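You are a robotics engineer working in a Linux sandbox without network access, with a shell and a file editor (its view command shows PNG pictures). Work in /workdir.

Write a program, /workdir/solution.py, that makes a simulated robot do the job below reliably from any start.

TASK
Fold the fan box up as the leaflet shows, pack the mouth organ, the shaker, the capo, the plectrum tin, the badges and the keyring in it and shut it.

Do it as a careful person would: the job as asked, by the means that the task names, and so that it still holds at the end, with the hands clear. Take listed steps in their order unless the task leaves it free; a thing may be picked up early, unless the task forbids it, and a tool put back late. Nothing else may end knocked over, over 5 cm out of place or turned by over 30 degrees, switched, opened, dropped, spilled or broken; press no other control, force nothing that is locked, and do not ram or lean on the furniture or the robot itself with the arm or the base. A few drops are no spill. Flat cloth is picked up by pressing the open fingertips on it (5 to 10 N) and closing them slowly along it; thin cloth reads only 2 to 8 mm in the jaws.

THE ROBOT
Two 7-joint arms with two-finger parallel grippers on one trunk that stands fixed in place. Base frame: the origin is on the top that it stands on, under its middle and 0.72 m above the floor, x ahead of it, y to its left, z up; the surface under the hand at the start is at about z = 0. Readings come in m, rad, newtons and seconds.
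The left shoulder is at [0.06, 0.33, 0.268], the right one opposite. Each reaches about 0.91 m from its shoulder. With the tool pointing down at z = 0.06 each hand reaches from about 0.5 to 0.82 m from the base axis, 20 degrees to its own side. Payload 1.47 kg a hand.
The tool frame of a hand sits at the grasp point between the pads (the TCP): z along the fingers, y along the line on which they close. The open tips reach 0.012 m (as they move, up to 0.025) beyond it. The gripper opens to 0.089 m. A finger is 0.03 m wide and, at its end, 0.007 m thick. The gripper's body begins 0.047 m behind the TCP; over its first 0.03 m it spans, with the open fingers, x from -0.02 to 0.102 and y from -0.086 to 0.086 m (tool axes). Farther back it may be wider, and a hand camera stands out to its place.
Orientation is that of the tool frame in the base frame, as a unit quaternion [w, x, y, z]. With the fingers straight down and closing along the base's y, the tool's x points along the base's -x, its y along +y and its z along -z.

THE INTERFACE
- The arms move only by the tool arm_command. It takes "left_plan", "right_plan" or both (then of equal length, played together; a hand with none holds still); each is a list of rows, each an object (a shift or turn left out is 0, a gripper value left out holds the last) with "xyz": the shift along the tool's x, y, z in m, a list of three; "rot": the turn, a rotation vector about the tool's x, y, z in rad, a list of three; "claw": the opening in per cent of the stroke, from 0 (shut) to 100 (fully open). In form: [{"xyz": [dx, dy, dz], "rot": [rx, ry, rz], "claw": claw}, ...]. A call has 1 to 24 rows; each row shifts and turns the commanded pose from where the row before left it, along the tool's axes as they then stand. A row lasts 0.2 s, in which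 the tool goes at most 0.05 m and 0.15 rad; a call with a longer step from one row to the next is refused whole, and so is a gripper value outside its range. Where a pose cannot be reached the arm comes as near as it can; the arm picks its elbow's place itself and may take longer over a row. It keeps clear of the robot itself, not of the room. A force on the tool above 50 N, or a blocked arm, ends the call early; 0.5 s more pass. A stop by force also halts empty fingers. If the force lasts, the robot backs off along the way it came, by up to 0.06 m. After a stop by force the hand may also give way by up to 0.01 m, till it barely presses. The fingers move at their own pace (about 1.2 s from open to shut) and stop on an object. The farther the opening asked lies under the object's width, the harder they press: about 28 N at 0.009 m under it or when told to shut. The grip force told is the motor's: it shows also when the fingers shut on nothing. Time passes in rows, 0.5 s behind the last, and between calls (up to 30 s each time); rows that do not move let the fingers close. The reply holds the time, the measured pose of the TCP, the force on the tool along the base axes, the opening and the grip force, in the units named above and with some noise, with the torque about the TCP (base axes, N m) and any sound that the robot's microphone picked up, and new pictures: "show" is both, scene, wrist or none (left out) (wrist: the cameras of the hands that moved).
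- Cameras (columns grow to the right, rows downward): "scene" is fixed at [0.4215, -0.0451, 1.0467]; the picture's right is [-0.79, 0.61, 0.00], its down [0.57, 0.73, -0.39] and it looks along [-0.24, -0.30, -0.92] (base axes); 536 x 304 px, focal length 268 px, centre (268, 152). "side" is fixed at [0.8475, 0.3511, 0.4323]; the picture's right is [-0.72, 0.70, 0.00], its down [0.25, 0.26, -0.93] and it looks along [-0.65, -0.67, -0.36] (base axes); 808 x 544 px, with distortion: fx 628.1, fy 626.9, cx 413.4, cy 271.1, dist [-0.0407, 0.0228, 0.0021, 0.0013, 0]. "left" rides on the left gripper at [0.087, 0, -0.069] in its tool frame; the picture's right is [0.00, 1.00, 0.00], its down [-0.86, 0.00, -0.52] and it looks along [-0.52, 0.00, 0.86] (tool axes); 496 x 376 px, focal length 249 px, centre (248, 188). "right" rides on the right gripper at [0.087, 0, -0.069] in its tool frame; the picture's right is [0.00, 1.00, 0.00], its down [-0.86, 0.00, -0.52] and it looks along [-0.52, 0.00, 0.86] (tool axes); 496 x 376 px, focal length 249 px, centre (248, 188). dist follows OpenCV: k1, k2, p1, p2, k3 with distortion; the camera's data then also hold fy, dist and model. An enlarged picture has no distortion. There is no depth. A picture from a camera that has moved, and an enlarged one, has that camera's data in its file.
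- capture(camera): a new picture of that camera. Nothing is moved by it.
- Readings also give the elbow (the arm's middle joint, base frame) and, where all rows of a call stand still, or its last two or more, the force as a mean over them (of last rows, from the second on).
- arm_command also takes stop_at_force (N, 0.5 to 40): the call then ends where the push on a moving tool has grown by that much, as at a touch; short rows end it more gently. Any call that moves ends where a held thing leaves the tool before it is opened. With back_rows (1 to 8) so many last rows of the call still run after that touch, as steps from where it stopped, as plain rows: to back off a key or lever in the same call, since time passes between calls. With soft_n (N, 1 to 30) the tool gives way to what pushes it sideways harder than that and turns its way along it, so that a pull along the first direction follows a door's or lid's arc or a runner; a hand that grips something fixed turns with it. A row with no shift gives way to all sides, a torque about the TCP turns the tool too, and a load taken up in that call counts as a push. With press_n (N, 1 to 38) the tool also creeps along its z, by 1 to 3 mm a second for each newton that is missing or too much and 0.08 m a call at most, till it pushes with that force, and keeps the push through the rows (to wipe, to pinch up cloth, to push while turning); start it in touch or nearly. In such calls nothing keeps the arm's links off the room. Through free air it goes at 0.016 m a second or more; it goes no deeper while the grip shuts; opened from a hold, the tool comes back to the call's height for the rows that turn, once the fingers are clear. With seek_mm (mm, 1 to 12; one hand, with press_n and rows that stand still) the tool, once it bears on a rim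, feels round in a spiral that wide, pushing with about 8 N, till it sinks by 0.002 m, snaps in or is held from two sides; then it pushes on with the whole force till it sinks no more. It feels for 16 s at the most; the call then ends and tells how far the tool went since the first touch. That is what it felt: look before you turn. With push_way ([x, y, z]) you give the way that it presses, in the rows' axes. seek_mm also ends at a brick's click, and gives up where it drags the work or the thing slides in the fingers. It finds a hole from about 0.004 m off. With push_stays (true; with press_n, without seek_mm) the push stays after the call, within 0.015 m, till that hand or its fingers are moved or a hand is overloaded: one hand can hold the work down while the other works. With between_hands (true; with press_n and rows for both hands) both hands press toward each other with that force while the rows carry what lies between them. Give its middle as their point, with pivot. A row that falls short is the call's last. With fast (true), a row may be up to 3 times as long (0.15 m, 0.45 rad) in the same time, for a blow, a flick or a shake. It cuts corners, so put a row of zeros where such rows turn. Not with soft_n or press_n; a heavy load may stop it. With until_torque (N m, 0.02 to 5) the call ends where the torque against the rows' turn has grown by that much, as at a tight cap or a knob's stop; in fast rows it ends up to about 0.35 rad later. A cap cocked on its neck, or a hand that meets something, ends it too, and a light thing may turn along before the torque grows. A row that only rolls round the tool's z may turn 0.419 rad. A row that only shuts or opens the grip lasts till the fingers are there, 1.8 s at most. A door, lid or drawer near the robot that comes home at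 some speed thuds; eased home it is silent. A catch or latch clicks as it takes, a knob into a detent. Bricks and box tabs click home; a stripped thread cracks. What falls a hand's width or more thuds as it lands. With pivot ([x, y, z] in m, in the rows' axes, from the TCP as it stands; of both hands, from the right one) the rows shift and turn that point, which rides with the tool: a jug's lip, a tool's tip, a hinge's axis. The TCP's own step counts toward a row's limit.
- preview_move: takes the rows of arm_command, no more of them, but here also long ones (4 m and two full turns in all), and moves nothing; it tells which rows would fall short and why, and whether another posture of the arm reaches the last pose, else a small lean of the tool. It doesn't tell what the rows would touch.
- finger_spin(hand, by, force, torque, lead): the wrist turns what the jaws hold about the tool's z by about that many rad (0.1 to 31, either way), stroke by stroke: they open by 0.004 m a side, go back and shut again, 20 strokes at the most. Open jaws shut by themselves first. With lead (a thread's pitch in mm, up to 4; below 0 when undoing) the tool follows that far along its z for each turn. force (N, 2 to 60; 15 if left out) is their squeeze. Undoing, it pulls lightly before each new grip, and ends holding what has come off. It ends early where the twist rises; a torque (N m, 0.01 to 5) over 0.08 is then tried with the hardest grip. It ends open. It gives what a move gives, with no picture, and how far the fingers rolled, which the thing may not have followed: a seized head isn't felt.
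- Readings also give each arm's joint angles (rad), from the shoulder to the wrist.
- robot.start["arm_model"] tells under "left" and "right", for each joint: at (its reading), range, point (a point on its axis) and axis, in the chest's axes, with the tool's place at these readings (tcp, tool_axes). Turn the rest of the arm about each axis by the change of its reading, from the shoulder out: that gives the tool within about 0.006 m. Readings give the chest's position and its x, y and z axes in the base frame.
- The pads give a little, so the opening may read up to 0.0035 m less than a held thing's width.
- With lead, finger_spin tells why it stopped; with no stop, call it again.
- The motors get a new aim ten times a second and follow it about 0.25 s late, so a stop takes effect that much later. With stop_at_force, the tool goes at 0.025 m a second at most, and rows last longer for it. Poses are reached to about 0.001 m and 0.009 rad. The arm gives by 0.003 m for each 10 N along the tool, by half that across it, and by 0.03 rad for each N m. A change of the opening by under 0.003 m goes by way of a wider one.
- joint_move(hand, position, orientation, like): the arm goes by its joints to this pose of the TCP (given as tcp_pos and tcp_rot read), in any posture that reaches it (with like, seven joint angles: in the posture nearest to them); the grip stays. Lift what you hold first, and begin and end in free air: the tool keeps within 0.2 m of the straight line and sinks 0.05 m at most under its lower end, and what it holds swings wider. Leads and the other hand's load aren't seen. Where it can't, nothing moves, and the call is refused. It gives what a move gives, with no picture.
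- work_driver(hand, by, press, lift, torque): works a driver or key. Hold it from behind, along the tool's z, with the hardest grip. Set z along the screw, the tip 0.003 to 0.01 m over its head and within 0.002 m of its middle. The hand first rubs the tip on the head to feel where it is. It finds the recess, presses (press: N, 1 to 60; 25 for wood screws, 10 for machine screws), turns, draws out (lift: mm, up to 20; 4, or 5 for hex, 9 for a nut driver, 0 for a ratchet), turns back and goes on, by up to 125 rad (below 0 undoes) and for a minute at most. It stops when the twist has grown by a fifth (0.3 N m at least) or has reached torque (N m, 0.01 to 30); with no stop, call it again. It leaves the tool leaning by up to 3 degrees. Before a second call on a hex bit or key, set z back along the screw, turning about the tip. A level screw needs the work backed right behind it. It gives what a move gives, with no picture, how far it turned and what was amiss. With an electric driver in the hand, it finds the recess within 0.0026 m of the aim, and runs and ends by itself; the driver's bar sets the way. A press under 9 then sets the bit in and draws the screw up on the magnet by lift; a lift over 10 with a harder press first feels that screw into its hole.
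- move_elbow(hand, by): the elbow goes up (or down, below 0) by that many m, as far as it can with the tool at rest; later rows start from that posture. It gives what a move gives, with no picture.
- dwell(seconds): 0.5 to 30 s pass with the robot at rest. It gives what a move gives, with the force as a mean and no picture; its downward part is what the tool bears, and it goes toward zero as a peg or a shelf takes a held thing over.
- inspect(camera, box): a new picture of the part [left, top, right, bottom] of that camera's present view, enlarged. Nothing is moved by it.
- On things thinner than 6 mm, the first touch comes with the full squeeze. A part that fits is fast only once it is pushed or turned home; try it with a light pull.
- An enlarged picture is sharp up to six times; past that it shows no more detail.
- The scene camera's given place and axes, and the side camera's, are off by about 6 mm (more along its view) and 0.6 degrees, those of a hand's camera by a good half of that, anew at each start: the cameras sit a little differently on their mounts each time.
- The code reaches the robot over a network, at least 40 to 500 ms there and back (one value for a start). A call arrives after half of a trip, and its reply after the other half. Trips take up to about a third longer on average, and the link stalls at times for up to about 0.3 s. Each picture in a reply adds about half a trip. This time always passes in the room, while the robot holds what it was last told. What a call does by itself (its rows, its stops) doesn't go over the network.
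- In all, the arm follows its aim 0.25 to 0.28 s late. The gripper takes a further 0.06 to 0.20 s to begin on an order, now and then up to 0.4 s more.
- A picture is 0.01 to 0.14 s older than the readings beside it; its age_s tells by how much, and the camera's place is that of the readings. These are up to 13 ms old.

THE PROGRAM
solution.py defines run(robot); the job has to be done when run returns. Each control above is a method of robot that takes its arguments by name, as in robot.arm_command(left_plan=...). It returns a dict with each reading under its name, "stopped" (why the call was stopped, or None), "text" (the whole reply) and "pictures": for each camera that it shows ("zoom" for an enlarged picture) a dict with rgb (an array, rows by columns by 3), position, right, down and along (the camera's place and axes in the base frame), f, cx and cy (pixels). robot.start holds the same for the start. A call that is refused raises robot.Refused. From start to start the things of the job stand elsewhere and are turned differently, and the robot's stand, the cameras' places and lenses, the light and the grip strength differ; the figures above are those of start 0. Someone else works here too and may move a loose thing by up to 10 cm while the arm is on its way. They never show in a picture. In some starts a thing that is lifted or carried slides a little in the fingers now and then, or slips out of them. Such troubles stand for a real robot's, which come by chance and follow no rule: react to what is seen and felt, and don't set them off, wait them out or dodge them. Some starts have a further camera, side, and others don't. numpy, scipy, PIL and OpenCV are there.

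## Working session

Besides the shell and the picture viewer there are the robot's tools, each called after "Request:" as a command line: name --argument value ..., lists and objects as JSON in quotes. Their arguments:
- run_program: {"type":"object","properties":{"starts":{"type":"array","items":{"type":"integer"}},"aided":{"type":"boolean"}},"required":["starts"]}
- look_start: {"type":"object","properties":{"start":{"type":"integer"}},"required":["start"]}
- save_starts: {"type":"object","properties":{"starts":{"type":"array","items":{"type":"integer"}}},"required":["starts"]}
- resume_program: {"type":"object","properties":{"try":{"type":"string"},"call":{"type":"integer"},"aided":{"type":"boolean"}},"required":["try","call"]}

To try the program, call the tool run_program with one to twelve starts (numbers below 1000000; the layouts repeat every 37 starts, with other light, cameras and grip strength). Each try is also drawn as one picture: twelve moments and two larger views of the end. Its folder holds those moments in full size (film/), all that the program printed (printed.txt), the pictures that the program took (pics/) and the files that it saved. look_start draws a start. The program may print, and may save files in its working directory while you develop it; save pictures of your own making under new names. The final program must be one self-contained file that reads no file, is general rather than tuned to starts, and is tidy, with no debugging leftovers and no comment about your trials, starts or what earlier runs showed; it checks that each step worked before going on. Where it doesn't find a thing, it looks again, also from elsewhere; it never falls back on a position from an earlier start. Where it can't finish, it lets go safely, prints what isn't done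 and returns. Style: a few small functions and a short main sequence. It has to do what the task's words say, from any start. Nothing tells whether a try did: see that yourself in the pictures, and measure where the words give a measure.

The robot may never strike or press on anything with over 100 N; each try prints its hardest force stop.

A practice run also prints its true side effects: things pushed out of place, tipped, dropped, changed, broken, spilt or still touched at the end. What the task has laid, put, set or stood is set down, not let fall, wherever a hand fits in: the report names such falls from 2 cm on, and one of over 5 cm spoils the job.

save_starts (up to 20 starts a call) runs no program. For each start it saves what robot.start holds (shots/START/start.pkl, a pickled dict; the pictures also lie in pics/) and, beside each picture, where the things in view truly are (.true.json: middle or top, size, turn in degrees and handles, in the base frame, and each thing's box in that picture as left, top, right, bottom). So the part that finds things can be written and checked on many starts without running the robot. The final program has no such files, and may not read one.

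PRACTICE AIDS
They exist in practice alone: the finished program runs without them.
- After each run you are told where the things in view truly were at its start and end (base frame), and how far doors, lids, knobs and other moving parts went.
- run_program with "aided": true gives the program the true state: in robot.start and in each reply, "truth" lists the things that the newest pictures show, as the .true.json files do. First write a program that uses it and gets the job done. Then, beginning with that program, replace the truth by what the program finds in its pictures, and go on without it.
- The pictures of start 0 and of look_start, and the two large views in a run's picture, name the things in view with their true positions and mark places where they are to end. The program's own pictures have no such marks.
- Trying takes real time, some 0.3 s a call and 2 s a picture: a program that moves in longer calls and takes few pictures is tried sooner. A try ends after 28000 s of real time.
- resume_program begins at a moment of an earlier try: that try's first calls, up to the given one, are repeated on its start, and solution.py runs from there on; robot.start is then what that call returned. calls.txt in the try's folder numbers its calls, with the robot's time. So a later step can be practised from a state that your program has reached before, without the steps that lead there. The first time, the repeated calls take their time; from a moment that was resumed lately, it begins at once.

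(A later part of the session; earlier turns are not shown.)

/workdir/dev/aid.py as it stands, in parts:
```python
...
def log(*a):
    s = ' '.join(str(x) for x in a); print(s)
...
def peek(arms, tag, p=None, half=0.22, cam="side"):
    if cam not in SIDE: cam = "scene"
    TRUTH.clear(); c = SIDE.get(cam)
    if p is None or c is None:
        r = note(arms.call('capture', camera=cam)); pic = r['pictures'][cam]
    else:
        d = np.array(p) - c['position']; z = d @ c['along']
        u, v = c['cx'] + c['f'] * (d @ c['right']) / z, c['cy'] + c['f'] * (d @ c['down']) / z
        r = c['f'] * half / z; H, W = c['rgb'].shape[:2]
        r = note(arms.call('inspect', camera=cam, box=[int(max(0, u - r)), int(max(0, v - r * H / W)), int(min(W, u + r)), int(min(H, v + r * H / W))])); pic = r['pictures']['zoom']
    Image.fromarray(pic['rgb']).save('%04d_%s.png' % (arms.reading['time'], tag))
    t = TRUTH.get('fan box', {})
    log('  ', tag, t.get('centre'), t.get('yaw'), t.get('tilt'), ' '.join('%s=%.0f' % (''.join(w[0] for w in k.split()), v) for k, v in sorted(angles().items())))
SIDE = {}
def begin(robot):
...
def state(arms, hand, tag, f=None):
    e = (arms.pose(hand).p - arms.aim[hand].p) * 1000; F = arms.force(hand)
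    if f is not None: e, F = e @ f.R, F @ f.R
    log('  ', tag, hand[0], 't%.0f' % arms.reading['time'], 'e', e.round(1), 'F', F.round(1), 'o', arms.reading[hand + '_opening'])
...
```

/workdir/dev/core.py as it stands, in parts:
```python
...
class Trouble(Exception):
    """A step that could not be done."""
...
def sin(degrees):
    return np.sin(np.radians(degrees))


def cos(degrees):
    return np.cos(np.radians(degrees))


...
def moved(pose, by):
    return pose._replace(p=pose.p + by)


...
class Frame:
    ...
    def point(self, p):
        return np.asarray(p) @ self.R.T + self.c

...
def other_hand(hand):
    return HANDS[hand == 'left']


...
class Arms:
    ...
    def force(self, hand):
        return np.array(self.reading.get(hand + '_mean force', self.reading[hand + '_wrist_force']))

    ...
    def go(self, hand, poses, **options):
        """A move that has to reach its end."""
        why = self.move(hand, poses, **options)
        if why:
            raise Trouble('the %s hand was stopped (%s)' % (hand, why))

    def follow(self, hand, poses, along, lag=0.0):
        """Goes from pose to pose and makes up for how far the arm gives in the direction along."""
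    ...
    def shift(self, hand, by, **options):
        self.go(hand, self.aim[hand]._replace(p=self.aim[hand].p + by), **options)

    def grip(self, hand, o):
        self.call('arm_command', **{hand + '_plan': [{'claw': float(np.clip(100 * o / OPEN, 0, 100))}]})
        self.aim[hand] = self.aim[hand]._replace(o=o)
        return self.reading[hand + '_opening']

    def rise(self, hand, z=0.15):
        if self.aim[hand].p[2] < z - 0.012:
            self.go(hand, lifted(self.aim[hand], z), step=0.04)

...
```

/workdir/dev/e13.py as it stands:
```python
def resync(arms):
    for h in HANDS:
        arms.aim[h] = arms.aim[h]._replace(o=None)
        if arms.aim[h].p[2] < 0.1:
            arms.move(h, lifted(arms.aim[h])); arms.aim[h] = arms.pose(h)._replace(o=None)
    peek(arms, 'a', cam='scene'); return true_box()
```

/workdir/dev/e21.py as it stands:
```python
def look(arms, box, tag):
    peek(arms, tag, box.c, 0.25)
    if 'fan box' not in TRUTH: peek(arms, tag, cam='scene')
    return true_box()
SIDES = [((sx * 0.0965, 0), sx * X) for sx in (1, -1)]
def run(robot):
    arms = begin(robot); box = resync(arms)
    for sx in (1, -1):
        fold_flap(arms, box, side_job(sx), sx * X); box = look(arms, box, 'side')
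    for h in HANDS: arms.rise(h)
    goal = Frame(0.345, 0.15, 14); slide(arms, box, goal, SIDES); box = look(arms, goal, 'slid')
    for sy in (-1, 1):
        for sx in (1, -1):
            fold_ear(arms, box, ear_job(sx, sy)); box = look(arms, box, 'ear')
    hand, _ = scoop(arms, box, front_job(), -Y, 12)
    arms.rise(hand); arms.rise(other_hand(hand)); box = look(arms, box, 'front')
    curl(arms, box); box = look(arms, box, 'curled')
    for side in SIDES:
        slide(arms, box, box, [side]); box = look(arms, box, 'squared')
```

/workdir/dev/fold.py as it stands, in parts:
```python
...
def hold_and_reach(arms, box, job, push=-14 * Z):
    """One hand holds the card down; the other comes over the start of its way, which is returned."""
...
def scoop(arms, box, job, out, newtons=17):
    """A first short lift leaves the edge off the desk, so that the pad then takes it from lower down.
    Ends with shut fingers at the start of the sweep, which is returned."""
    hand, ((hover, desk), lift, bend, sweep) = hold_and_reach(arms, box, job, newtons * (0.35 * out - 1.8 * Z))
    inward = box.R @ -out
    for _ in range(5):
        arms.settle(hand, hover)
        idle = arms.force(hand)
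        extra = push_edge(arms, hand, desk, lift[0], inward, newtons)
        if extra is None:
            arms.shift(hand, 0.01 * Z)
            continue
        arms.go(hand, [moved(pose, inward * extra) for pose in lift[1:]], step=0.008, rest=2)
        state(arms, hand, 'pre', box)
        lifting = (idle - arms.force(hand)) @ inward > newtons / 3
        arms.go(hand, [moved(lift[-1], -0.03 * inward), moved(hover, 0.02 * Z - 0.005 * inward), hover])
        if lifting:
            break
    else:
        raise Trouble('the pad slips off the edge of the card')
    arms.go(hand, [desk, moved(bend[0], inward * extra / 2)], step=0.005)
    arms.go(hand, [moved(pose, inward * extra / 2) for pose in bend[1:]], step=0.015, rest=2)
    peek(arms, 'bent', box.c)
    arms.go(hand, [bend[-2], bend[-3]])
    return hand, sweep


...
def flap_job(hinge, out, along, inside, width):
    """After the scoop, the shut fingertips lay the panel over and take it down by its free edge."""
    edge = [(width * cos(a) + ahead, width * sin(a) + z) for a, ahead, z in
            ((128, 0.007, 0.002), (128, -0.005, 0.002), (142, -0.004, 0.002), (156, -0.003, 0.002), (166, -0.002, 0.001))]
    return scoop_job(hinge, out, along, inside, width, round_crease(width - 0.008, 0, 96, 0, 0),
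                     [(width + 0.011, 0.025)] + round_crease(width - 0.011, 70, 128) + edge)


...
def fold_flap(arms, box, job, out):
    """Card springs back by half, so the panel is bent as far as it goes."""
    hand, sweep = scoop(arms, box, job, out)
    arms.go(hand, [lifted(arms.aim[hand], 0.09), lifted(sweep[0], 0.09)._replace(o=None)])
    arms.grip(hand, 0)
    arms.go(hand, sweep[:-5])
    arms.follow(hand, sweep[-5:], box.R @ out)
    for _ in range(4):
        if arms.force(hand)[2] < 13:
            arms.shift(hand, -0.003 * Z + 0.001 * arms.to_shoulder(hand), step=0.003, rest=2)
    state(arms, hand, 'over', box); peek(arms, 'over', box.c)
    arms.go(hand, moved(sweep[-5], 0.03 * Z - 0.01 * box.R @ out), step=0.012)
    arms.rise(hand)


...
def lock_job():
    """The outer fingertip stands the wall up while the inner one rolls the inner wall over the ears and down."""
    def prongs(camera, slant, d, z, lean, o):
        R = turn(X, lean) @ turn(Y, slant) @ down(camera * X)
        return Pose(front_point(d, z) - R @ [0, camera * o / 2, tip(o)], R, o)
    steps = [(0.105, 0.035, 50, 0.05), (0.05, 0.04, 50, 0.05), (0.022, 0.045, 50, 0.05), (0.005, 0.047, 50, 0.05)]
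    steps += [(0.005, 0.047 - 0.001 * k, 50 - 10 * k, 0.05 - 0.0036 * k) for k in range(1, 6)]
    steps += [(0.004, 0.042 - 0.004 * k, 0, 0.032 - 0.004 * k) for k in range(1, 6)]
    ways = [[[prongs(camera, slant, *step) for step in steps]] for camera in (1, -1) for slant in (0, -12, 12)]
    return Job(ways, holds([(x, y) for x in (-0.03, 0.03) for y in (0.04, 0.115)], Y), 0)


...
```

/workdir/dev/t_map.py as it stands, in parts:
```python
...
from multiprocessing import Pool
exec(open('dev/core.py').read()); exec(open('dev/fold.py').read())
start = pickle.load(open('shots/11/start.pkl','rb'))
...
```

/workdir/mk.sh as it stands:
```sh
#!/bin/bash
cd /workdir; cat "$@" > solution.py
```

Request:
run_program --starts '[6]' --aided true

```text
start 6: the program crashed; ended at 317 s after 154 calls; force stops 0; side effects: fan box back is still touched; picture: runs/044_start6/film.png
truly, at the start (base frame, m): fan box middle [0.312, 0.184, 0.002], turned 51.0 degrees; mouth organ middle [0.229, -0.286, 0.019], turned -41.0 degrees; fan box inside top [0.311, 0.185, 0.003], turned 51.0 degrees; shaker middle [0.339, -0.169, 0.018], turned -40.0 degrees; capo middle [0.284, -0.228, 0.017], turned -45.0 degrees; plectrum tin middle [0.31, -0.361, 0.016], turned -46.0 degrees; badges middle [0.419, -0.244, 0.017], turned -43.0 degrees; keyring middle [0.364, -0.303, 0.018], turned -39.0 degrees; fan box left front ear middle [0.325, 0.015, 0.002], turned to -0.0 degrees (shut 90.0, open 0.0); fan box inner wall middle [0.447, 0.073, 0.002], turned to 0.0 degrees (shut 90.0, open 0.0); fan box wall top middle [0.425, 0.091, 0.002], turned to -0.0 degrees (shut 90.0, open 0.0); fan box front wall middle [0.403, 0.109, 0.002], turned to -0.0 degrees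 (shut 90.0, open 0.0); fan box left side middle [0.234, 0.09, 0.002], turned to 0.0 degrees (shut 90.0, open 0.0); gift board middle [0.317, -0.258, 0.004], turned -43.0 degrees; lead tester power switch middle [0.025, -0.578, 0.122], turned to -0.0 degrees (shut 0.0, open 50.0); fan box right front ear middle [0.48, 0.203, 0.002], turned to -0.0 degrees (shut 90.0, open 0.0)
truly, at the end (base frame, m): fan box middle [0.356, 0.15, 0.002], turned 12.0 degrees; mouth organ middle [0.229, -0.286, 0.019], turned -41.0 degrees; fan box inside top [0.355, 0.151, 0.003], turned 12.0 degrees; shaker middle [0.339, -0.169, 0.018], turned -40.0 degrees; capo middle [0.284, -0.228, 0.017], turned -45.0 degrees; plectrum tin middle [0.31, -0.361, 0.016], turned -46.0 degrees; badges middle [0.419, -0.244, 0.017], turned -43.0 degrees; keyring middle [0.364, -0.303, 0.018], turned -39.0 degrees; fan box inner wall middle [0.39, -0.016, 0.029], turned to 1.1 degrees (shut 90.0, open 0.0); fan box wall top middle [0.385, 0.009, 0.018], turned to 6.6 degrees (shut 90.0, open 0.0); fan box back wall middle [0.332, 0.265, 0.001], turned to -0.0 degrees (shut 90.0, open 0.0); fan box front wall middle [0.379, 0.036, 0.009], turned to 16.8 degrees (shut 90.0, open 0.0); fan box right back ear middle [0.421, 0.258, 0.038], turned to 79.9 degrees (shut 90.0, open 0.0); fan box left back ear middle [0.253, 0.222, 0.038], turned to 83.8 degrees (shut 90.0, open 0.0); fan box right front ear middle [0.458, 0.075, 0.038], turned to 79.0 degrees (shut 90.0, open 0.0); fan box lid middle [0.31, 0.374, 0.002], turned to 0.3 degrees (shut 90.0, open 0.0)
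truly, parts that move: fan box left front ear turns from 90 (shut) to 0 (open) degrees: -0 at the start, -0 to 159.9 on the way, 84.8 at the end; fan box inner wall turns from 90 (shut) to 0 (open) degrees: 0 at the start, -1.5 to 10.9 on the way, 1.1 at the end; fan box wall top turns from 90 (shut) to 0 (open) degrees: -0 at the start, -0 to 18.7 on the way, 6.6 at the end; fan box front wall turns from 90 (shut) to 0 (open) degrees: -0 at the start, -0.1 to 38.7 on the way, 16.8 at the end; fan box left side turns from 90 (shut) to 0 (open) degrees: 0 at the start, 0 to 128.7 on the way, 57.7 at the end; lead tester power switch turns from 0 (shut) to 50 (open) degrees: -0 at the start, -0 to -0 on the way, -0 at the end; fan box right front ear turns from 90 (shut) to 0 (open) degrees: -0 at the start, -0 to 155.5 on the way, 79 at the end; fan box right back ear turns from 90 (shut) to 0 (open) degrees: 0 at the start, 0 to 156.4 on the way, 79.9 at the end
   a [0.312, 0.184, 0.002] 51.0 0 
  plan left 0 20 room 0.036
   pre l t39 e [ 8.4 -0.4  4.3] F [13.2  1.1  2.5] o 0.0524
   bent [0.312, 0.184, 0.002] 51.0 0 rs=98
   over l t66 e [0.7 1.1 1.1] F [0.1 0.5 1.8] o 0.0003
   over [0.312, 0.185, 0.002] 51.0 0 rs=66
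   side [0.312, 0.185, 0.002] 51.0 0 rs=66
  plan right 9 44 room 0.044
   pre r t97 e [-9.9 -1.4 -5.4] F [-16.5  -0.2   1.6] o 0.0533
   bent [0.311, 0.182, 0.002] 50.0 0 ls=98 rs=66
   over r t124 e [1.2 0.6 1. ] F [0.1 0.  2.5] o 0.0001
   over [0.31, 0.182, 0.002] 50.0 0 ls=70 rs=66
   side [0.31, 0.182, 0.002] 50.0 0 ls=70 rs=66
  slide right 6 room 0.094
   slid [0.348, 0.15, 0.002] 14.0 0 ls=70 rs=65
  plan right 0 18 room 0.066
   ear [0.348, 0.15, 0.002] 14.0 0 rfe=80 rs=57
  plan right 0 52 room 0.057
   ear [0.35, 0.151, 0.002] 15.0 0 lfe=85 rs=57
  plan left 0 30 room 0.060
   ear [0.349, 0.151, 0.002] 15.0 0 lfe=85 rbe=80 rfe=80 rs=59
  plan left 7 16 room 0.013
   ear [0.356, 0.151, 0.002] 12.0 0 lbe=84 lfe=85 ls=58 rfe=80
  plan right 0 20 room 0.059
   pre r t262 e [ 2.4 -2.1  0.4] F [-0.2  0.1  0.2] o 0.0847
   pre r t274 e [ 0.9 -0.4  0.3] F [ 0.1 -3.3  1.3] o 0.0855
   pre r t288 e [ 0.8 -0.3  0.3] F [-0.5 -2.6  0.6] o 0.0853
   pre r t301 e [ 0.2  1.2 -0.3] F [ 1.1 -2.   0.4] o 0.0856
   pre r t315 e [-0.3 -0.4  0.5] F [-0.1 -1.9  0.5] o 0.0852
Traceback (most recent call last):
  File "solution.py", line 666, in run
    hand, _ = scoop(arms, box, front_job(), -Y, 12)
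              ~~~~~^^^^^^^^^^^^^^^^^^^^^^^^^^^^^^^^
  File "solution.py", line 520, in scoop
    raise Trouble('the pad slips off the edge of the card')
<run_path>.Trouble: the pad slips off the edge of the card
```

```bash
cd /workdir && python - <<'E'
s=open('dev/fold.py').read()
s=s.replace("""    edge = [(width * cos(a) + ahead, width * sin(a) + z) for a, ahead, z in
            ((128, 0.007, 0.002), (128, -0.005, 0.002), (142, -0.004, 0.002), (156, -0.003, 0.002), (166, -0.002, 0.001))]
""","""    edge = [(width * cos(a) + 0.004, width * sin(a) - 0.0005) for a in (131, 141, 152, 163)]
""")
s=s.replace("sweep[:-5]","sweep[:-4]").replace("sweep[-5:]","sweep[-4:]").replace("moved(sweep[-5],","moved(sweep[-4],")
s=s.replace("""        arms.go(hand, [moved(pose, inward * extra) for pose in lift[1:]], step=0.008, rest=2)
        state(arms, hand, 'pre', box)
        lifting = (idle - arms.force(hand)) @ inward > newtons / 3
""","""        if len(lift) > 5:
            for pose in lift[:-1]: arms.go(hand, moved(pose, inward * extra), step=0.008, rest=2); state(arms, hand, 'pre', box); peek(arms, 'pre', pose.p, 0.1)
            arms.go(hand, moved(lift[-1], inward * extra), step=0.008, rest=2)
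        else: arms.go(hand, [moved(pose, inward * extra) for pose in lift[1:]], step=0.008, rest=2)
        state(arms, hand, 'pre', box)
        lifting = (idle - arms.force(hand)) @ inward > 1.5
""")
open('dev/fold.py','w').write(s)
s=open('dev/aid.py').read()
s=s.replace("log('  ', tag, t.get('centre'), t.get('yaw'), t.get('tilt'), ","log('  ', tag, t.get('centre', [0])[:2], t.get('yaw'), ")
open('dev/aid.py','w').write(s)
E
./mk.sh dev/core.py dev/aid.py dev/fold.py dev/e13.py dev/e21.py
```

```text
(no output)
```

Request:
run_program --starts '[6]' --aided true

```text
start 6: the program ran to its end; ended at 339 s after 182 calls; force stops 0; side effects: none; picture: runs/045_start6/film.png
truly, at the start (base frame, m): fan box middle [0.312, 0.184, 0.002], turned 51.0 degrees; mouth organ middle [0.229, -0.286, 0.019], turned -41.0 degrees; fan box inside top [0.311, 0.185, 0.003], turned 51.0 degrees; shaker middle [0.339, -0.169, 0.018], turned -40.0 degrees; capo middle [0.284, -0.228, 0.017], turned -45.0 degrees; plectrum tin middle [0.31, -0.361, 0.016], turned -46.0 degrees; badges middle [0.419, -0.244, 0.017], turned -43.0 degrees; keyring middle [0.364, -0.303, 0.018], turned -39.0 degrees; fan box left front ear middle [0.325, 0.015, 0.002], turned to -0.0 degrees (shut 90.0, open 0.0); fan box inner wall middle [0.447, 0.073, 0.002], turned to 0.0 degrees (shut 90.0, open 0.0); fan box wall top middle [0.425, 0.091, 0.002], turned to -0.0 degrees (shut 90.0, open 0.0); fan box front wall middle [0.403, 0.109, 0.002], turned to -0.0 degrees (shut 90.0, open 0.0); fan box left side middle [0.234, 0.09, 0.002], turned to 0.0 degrees (shut 90.0, open 0.0); gift board middle [0.317, -0.258, 0.004], turned -43.0 degrees; lead tester power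 switch middle [0.025, -0.578, 0.122], turned to -0.0 degrees (shut 0.0, open 50.0); fan box right front ear middle [0.48, 0.203, 0.002], turned to -0.0 degrees (shut 90.0, open 0.0)
truly, at the end (base frame, m): fan box middle [0.341, 0.146, 0.002], turned 14.0 degrees; mouth organ middle [0.229, -0.286, 0.019], turned -41.0 degrees; fan box inside top [0.341, 0.148, 0.003], turned 14.0 degrees; shaker middle [0.339, -0.169, 0.018], turned -40.0 degrees; capo middle [0.284, -0.228, 0.017], turned -45.0 degrees; plectrum tin middle [0.31, -0.361, 0.016], turned -46.0 degrees; badges middle [0.419, -0.244, 0.017], turned -43.0 degrees; keyring middle [0.364, -0.303, 0.018], turned -39.0 degrees; fan box left side middle [0.247, 0.122, 0.027], turned to 89.6 degrees (shut 90.0, open 0.0); fan box left front ear middle [0.298, 0.042, 0.027], turned to 85.6 degrees (shut 90.0, open 0.0); fan box left back ear middle [0.252, 0.219, 0.027], turned to 81.9 degrees (shut 90.0, open 0.0); fan box inner wall middle [0.374, 0.017, 0.064], turned to 2.8 degrees (shut 90.0, open 0.0); fan box front wall middle [0.369, 0.037, 0.017], turned to 37.3 degrees (shut 90.0, open 0.0); fan box wall top middle [0.374, 0.018, 0.036], turned to 48.8 degrees (shut 90.0, open 0.0); fan box back wall middle [0.312, 0.26, 0.002], turned to -0.0 degrees (shut 90.0, open 0.0); fan box right front ear middle [0.428, 0.075, 0.027], turned to 86.0 degrees (shut 90.0, open 0.0)
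truly, parts that move: fan box left front ear turns from 90 (shut) to 0 (open) degrees: -0 at the start, -78.9 to 160.3 on the way, 85.6 at the end; fan box inner wall turns from 90 (shut) to 0 (open) degrees: 0 at the start, -1.6 to 14.6 on the way, 2.8 at the end; fan box wall top turns from 90 (shut) to 0 (open) degrees: -0 at the start, -0 to 50 on the way, 48.8 at the end; fan box front wall turns from 90 (shut) to 0 (open) degrees: -0 at the start, -1.3 to 88.1 on the way, 37.3 at the end; fan box left side turns from 90 (shut) to 0 (open) degrees: 0 at the start, 0 to 161.2 on the way, 89.6 at the end; lead tester power switch turns from 0 (shut) to 50 (open) degrees: -0 at the start, -0 to -0 on the way, -0 at the end; fan box right front ear turns from 90 (shut) to 0 (open) degrees: -0 at the start, -78.5 to 160.6 on the way, 86 at the end; fan box right back ear turns from 90 (shut) to 0 (open) degrees: 0 at the start, -78.4 to 162.7 on the way, 85.7 at the end
 plan right 0 18 room 0.066
   ear [0.345, 0.15] 14.0 lbe=-41 rbe=-40 rfe=83 rs=85
  plan right 0 47 room 0.056
   ear [0.344, 0.15] 14.0 lbe=-41 lfe=86 rbe=-40 rs=85
  plan left 0 30 room 0.057
   ear [0.343, 0.151] 14.0 lfe=86 rbe=86 rfe=83 rs=86
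  plan left 7 16 room 0.008
   ear [0.343, 0.151] 14.0 lbe=83 lfe=86 ls=82 rfe=83
  plan right 0 20 room 0.059
   pre r t242 e [ 1.  -8.  -1.9] F [  0.3 -13.7   0.6] o 0.0879
   pre [0.342, 0.149] 14.0 lbe=83 lfe=86 rbe=86 rfe=83
   pre r t244 e [ 0.8 -7.2 -0.7] F [  0.  -11.8   1.6] o 0.0879
   pre [0.342, 0.15] 14.0 fw=2 iw=6 lbe=83 lfe=86 rbe=86 rfe=83 wt=6
   pre r t246 e [ 1.  -5.6 -1. ] F [ -2.  -11.6   2.6] o 0.0879
   pre [0.342, 0.15] 14.0 fw=4 iw=11 lbe=83 lfe=86 rbe=86 rfe=83 wt=12
   pre r t248 e [ 1.  -4.7 -0. ] F [-1.3 -8.6  2.6] o 0.0876
   pre [0.342, 0.15] 14.0 fw=10 iw=14 lbe=83 lfe=86 rbe=86 rfe=83 wt=15
   pre r t250 e [ 1.  -2.7  0.8] F [-0.9 -6.2  2. ] o 0.0867
   pre [0.342, 0.15] 14.0 fw=13 iw=15 lbe=83 lfe=86 rbe=86 rfe=83 wt=23
   pre r t252 e [0.9 1.1 0.6] F [-0.   0.3  0.3] o 0.0858
   pre [0.342, 0.15] 14.0 fw=-1 iw=-2 lbe=83 lfe=86 rbe=86 rfe=83 wt=5
   pre r t255 e [1.4 1.2 0.8] F [ 0.  -0.1  0.2] o 0.0858
   pre r t264 e [ 1.6 -8.  -1.8] F [  0.8 -10.5   2.5] o 0.088
   pre [0.342, 0.15] 14.0 fw=-1 iw=-2 lbe=83 lfe=86 rbe=86 rfe=83 wt=5
   pre r t266 e [ 1.5 -6.7 -1.4] F [  0.9 -11.2   1.6] o 0.088
   pre [0.342, 0.15] 14.0 iw=5 lbe=83 lfe=86 rbe=86 rfe=83 wt=13
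   pre r t268 e [ 1.  -5.6 -0.9] F [ 0.9 -7.9  1.7] o 0.0871
   pre [0.342, 0.15] 14.0 fw=4 iw=8 lbe=83 lfe=86 rbe=86 rfe=83 wt=18
   pre r t270 e [ 1.  -4.7 -1.3] F [ 0.3 -6.5  1.8] o 0.0871
   pre [0.342, 0.15] 14.0 fw=8 iw=11 lbe=83 lfe=86 rbe=86 rfe=83 wt=22
   pre r t272 e [ 1.1 -3.8 -0.9] F [ 1.1 -5.5  1.4] o 0.0868
   pre [0.342, 0.15] 14.0 fw=14 iw=13 lbe=83 lfe=86 rbe=86 rfe=83 wt=24
   pre r t274 e [ 1.1 -2.6 -1.6] F [ 0.4 -4.6  1.6] o 0.0864
   pre [0.342, 0.15] 14.0 fw=19 iw=13 lbe=83 lfe=86 rbe=86 rfe=83 wt=29
   pre r t276 e [ 1.7 -1.9 -1.1] F [-1.  -3.8  1.5] o 0.0864
   bent [0.342, 0.149] 14.0 fw=88 iw=5 lbe=82 lfe=89 rbe=86 rfe=89 wt=20
   front [0.342, 0.149] 14.0 fw=44 iw=1 lfe=86 rbe=86 rfe=83 wt=13
  curl right 0 room 0.063
   curled [0.341, 0.145] 14.0 fw=37 iw=3 lfe=85 ls=82 rbe=86 rfe=82 rs=85 wt=49
  slide left 0 room 0.074
   squared [0.34, 0.145] 14.0 fw=37 iw=3 lfe=85 rbe=86 rfe=86 rs=90 wt=49
  slide right 0 room 0.095
   squared [0.341, 0.146] 14.0 fw=37 iw=3 lbe=82 lfe=86 ls=90 rfe=86 wt=49
```

```bash
cd /workdir && tail -1 runs/045_start6/calls.txt && python - <<'E'
s=open('dev/fold.py').read()
s=s.replace("(0.005, 0.047, 50, 0.05)]","(0.004, 0.046, 50, 0.05)]").replace("steps += [(0.005, 0.047 - 0.001 * k,","steps += [(0.004, 0.046 - 0.001 * k,").replace("[(0.004, 0.042 - 0.004 * k, 0,","[(0.003, 0.041 - 0.004 * k, 0,")
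open('dev/fold.py','w').write(s)
E
cat > dev/e19.py <<'E'
def sounds(arms):
    return [l for l in arms.reading['text'].split('\n') if 'click' in l or 'sound' in l or 'heard' in l]
def lock(arms, box):
    hand, (path,) = hold_and_reach(arms, box, lock_job()); F = box.point([0, -0.09, 0.04])
    arms.go(hand, path[:3]); lag = 0.0
    try:
        for pose in path[3:]:
            lag = arms.follow(hand, [pose], box.R @ Y, lag); state(arms, hand, 'lock %.1f' % (1000 * lag), box); sounds(arms) and log(sounds(arms)); peek(arms, 'lock', F, 0.16)
            if np.linalg.norm(arms.force(hand)) > 16: raise Trouble('jam')
        arms.grip(hand, 0); state(arms, hand, 'pinch', box); sounds(arms) and log(sounds(arms)); peek(arms, 'pinch', F, 0.16)
        arms.shift(hand, -0.006 * Z, step=0.002, rest=2); state(arms, hand, 'down', box); sounds(arms) and log(sounds(arms)); peek(arms, 'down', F, 0.16)
    except Trouble as e: log(e)
    arms.grip(hand, 0.03); arms.rise(hand); arms.rise(other_hand(hand)); peek(arms, 'free', F, 0.16)
def run(robot):
    arms = begin(robot); box = resync(arms)
    lock(arms, box)
E
./mk.sh dev/core.py dev/aid.py dev/fold.py dev/e13.py dev/e19.py
```

```text
182 339.3 s inspect
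```

Request:
resume_program --try "runs/045_start6" --call 182 --aided true

```text
start 6: the program ran to its end; ended at 387 s after 36 calls; force stops 0; side effects: none; picture: runs/046_start6/film.png
truly, at the start (base frame, m): fan box middle [0.312, 0.184, 0.002], turned 51.0 degrees; mouth organ middle [0.229, -0.286, 0.019], turned -41.0 degrees; fan box inside top [0.311, 0.185, 0.003], turned 51.0 degrees; shaker middle [0.339, -0.169, 0.018], turned -40.0 degrees; capo middle [0.284, -0.228, 0.017], turned -45.0 degrees; plectrum tin middle [0.31, -0.361, 0.016], turned -46.0 degrees; badges middle [0.419, -0.244, 0.017], turned -43.0 degrees; keyring middle [0.364, -0.303, 0.018], turned -39.0 degrees; fan box left front ear middle [0.325, 0.015, 0.002], turned to -0.0 degrees (shut 90.0, open 0.0); fan box inner wall middle [0.447, 0.073, 0.002], turned to 0.0 degrees (shut 90.0, open 0.0); fan box wall top middle [0.425, 0.091, 0.002], turned to -0.0 degrees (shut 90.0, open 0.0); fan box front wall middle [0.403, 0.109, 0.002], turned to -0.0 degrees (shut 90.0, open 0.0); fan box left side middle [0.234, 0.09, 0.002], turned to 0.0 degrees (shut 90.0, open 0.0); gift board middle [0.317, -0.258, 0.004], turned -43.0 degrees; lead tester power switch middle [0.025, -0.578, 0.122], turned to -0.0 degrees (shut 0.0, open 50.0); fan box right front ear middle [0.48, 0.203, 0.002], turned to -0.0 degrees (shut 90.0, open 0.0)
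truly, at the end (base frame, m): fan box middle [0.343, 0.144, 0.002], turned 15.0 degrees; mouth organ middle [0.229, -0.286, 0.019], turned -41.0 degrees; fan box inside top [0.342, 0.145, 0.003], turned 15.0 degrees; shaker middle [0.339, -0.169, 0.018], turned -40.0 degrees; capo middle [0.284, -0.228, 0.017], turned -45.0 degrees; plectrum tin middle [0.31, -0.361, 0.016], turned -46.0 degrees; badges middle [0.419, -0.244, 0.017], turned -43.0 degrees; keyring middle [0.364, -0.303, 0.018], turned -39.0 degrees; fan box inner wall middle [0.369, 0.044, 0.064], turned to 33.5 degrees (shut 90.0, open 0.0); fan box wall top middle [0.374, 0.025, 0.044], turned to 55.3 degrees (shut 90.0, open 0.0); fan box right front ear middle [0.43, 0.074, 0.027], turned to 87.5 degrees (shut 90.0, open 0.0); fan box front wall middle [0.37, 0.039, 0.021], turned to 50.7 degrees (shut 90.0, open 0.0); fan box right back ear middle [0.386, 0.249, 0.027], turned to 82.9 degrees (shut 90.0, open 0.0); fan box left front ear middle [0.3, 0.04, 0.027], turned to 87.5 degrees (shut 90.0, open 0.0); fan box right lid wing middle [0.393, 0.397, 0.002], turned to 0.1 degrees (shut 90.0, open 0.0); fan box right side middle [0.436, 0.168, 0.027], turned to 90.2 degrees (shut 90.0, open 0.0)
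truly, parts that move: fan box left front ear turns from 90 (shut) to 0 (open) degrees: -0 at the start, -78.8 to 159.7 on the way, 87.5 at the end; fan box inner wall turns from 90 (shut) to 0 (open) degrees: 0 at the start, -1.6 to 61.9 on the way, 33.5 at the end; fan box wall top turns from 90 (shut) to 0 (open) degrees: -0 at the start, -0 to 97.8 on the way, 55.3 at the end; fan box front wall turns from 90 (shut) to 0 (open) degrees: -0 at the start, -0.9 to 88.8 on the way, 50.7 at the end; fan box left side turns from 90 (shut) to 0 (open) degrees: 0 at the start, 0 to 161.3 on the way, 89.9 at the end; lead tester power switch turns from 0 (shut) to 50 (open) degrees: -0 at the start, -0 to -0 on the way, -0 at the end; fan box right front ear turns from 90 (shut) to 0 (open) degrees: -0 at the start, -78.3 to 160.9 on the way, 87.5 at the end; fan box right back ear turns from 90 (shut) to 0 (open) degrees: 0 at the start, -78.2 to 162 on the way, 82.9 at the end
   a [0.342, 0.144] 14.0 fw=38 iw=2 lbe=82 lfe=86 ls=90 rfe=86 wt=49
  plan right 2 38 room 0.090
   lock 1.3 r t360 e [-0.2 -1.3  0.6] F [-1.  -2.2  0.2] o 0.05
   lock [0.342, 0.144] 14.0 fw=86 iw=2 lbe=82 lfe=89 rbe=83 rfe=89 wt=51
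   lock 1.1 r t362 e [ 0.3 -1.1  0.7] F [-1.1 -1.7  0.5] o 0.0463
   lock [0.342, 0.144] 14.0 fw=88 iw=2 lbe=82 lfe=90 rbe=83 rfe=90 wt=61
   lock 2.1 r t364 e [ 0.7 -2.1  0.8] F [-0.1 -0.9  1.2] o 0.0431
   lock [0.342, 0.144] 14.0 fw=87 iw=4 lbe=82 lfe=89 rbe=83 rfe=89 wt=74
   lock 1.6 r t366 e [ 0.2 -1.6  1.8] F [ 1.  -0.1  2.1] o 0.0392
   lock [0.342, 0.144] 14.0 fw=88 iw=5 lbe=82 lfe=90 rbe=83 rfe=90 wt=83
   lock 1.6 r t368 e [ 0.1 -1.6  2.3] F [ 0.4 -0.1  2.9] o 0.0358
   lock [0.342, 0.144] 14.0 fw=87 iw=8 lbe=82 lfe=90 rbe=83 rfe=90 wt=96
   lock 0.5 r t370 e [ 0.  -0.5  3.6] F [-1.2 -0.7  6.7] o 0.0324
   lock [0.342, 0.144] 14.0 fw=88 iw=18 lbe=82 lfe=90 rbe=83 rfe=90 wt=98
   lock -0.4 r t372 e [0.4 0.4 5.4] F [-2.4  0.2  9.2] o 0.0307
   lock [0.342, 0.144] 14.0 fw=88 iw=24 lbe=82 lfe=90 rbe=83 rfe=90 wt=98
   lock -1.4 r t374 e [0.6 1.4 5.9] F [-1.2  1.8  8.3] o 0.0262
   lock [0.342, 0.144] 14.0 fw=88 iw=37 lbe=82 lfe=90 rbe=83 rfe=90 wt=97
   lock -2.3 r t376 e [0.8 2.3 5.1] F [1.7 4.6 5.6] o 0.0205
   lock [0.342, 0.144] 14.0 fw=89 iw=53 lbe=82 lfe=90 rbe=83 rfe=90 wt=98
   lock -3.6 r t378 e [0.4 3.6 7.1] F [-1.8  4.7 11.1] o 0.0175
   lock [0.342, 0.144] 14.0 fw=89 iw=62 lbe=82 lfe=90 rbe=83 rfe=90 wt=98
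   lock -6.8 r t380 e [ 0.4  6.8 11. ] F [-2.2  7.6 15.6] o 0.0175
   lock [0.342, 0.144] 14.0 fw=89 iw=62 lbe=82 lfe=90 rbe=83 rfe=90 wt=97
jam
   free [0.343, 0.144] 15.0 fw=51 iw=34 lfe=88 rbe=83 rfe=88 rs=90 wt=55
```

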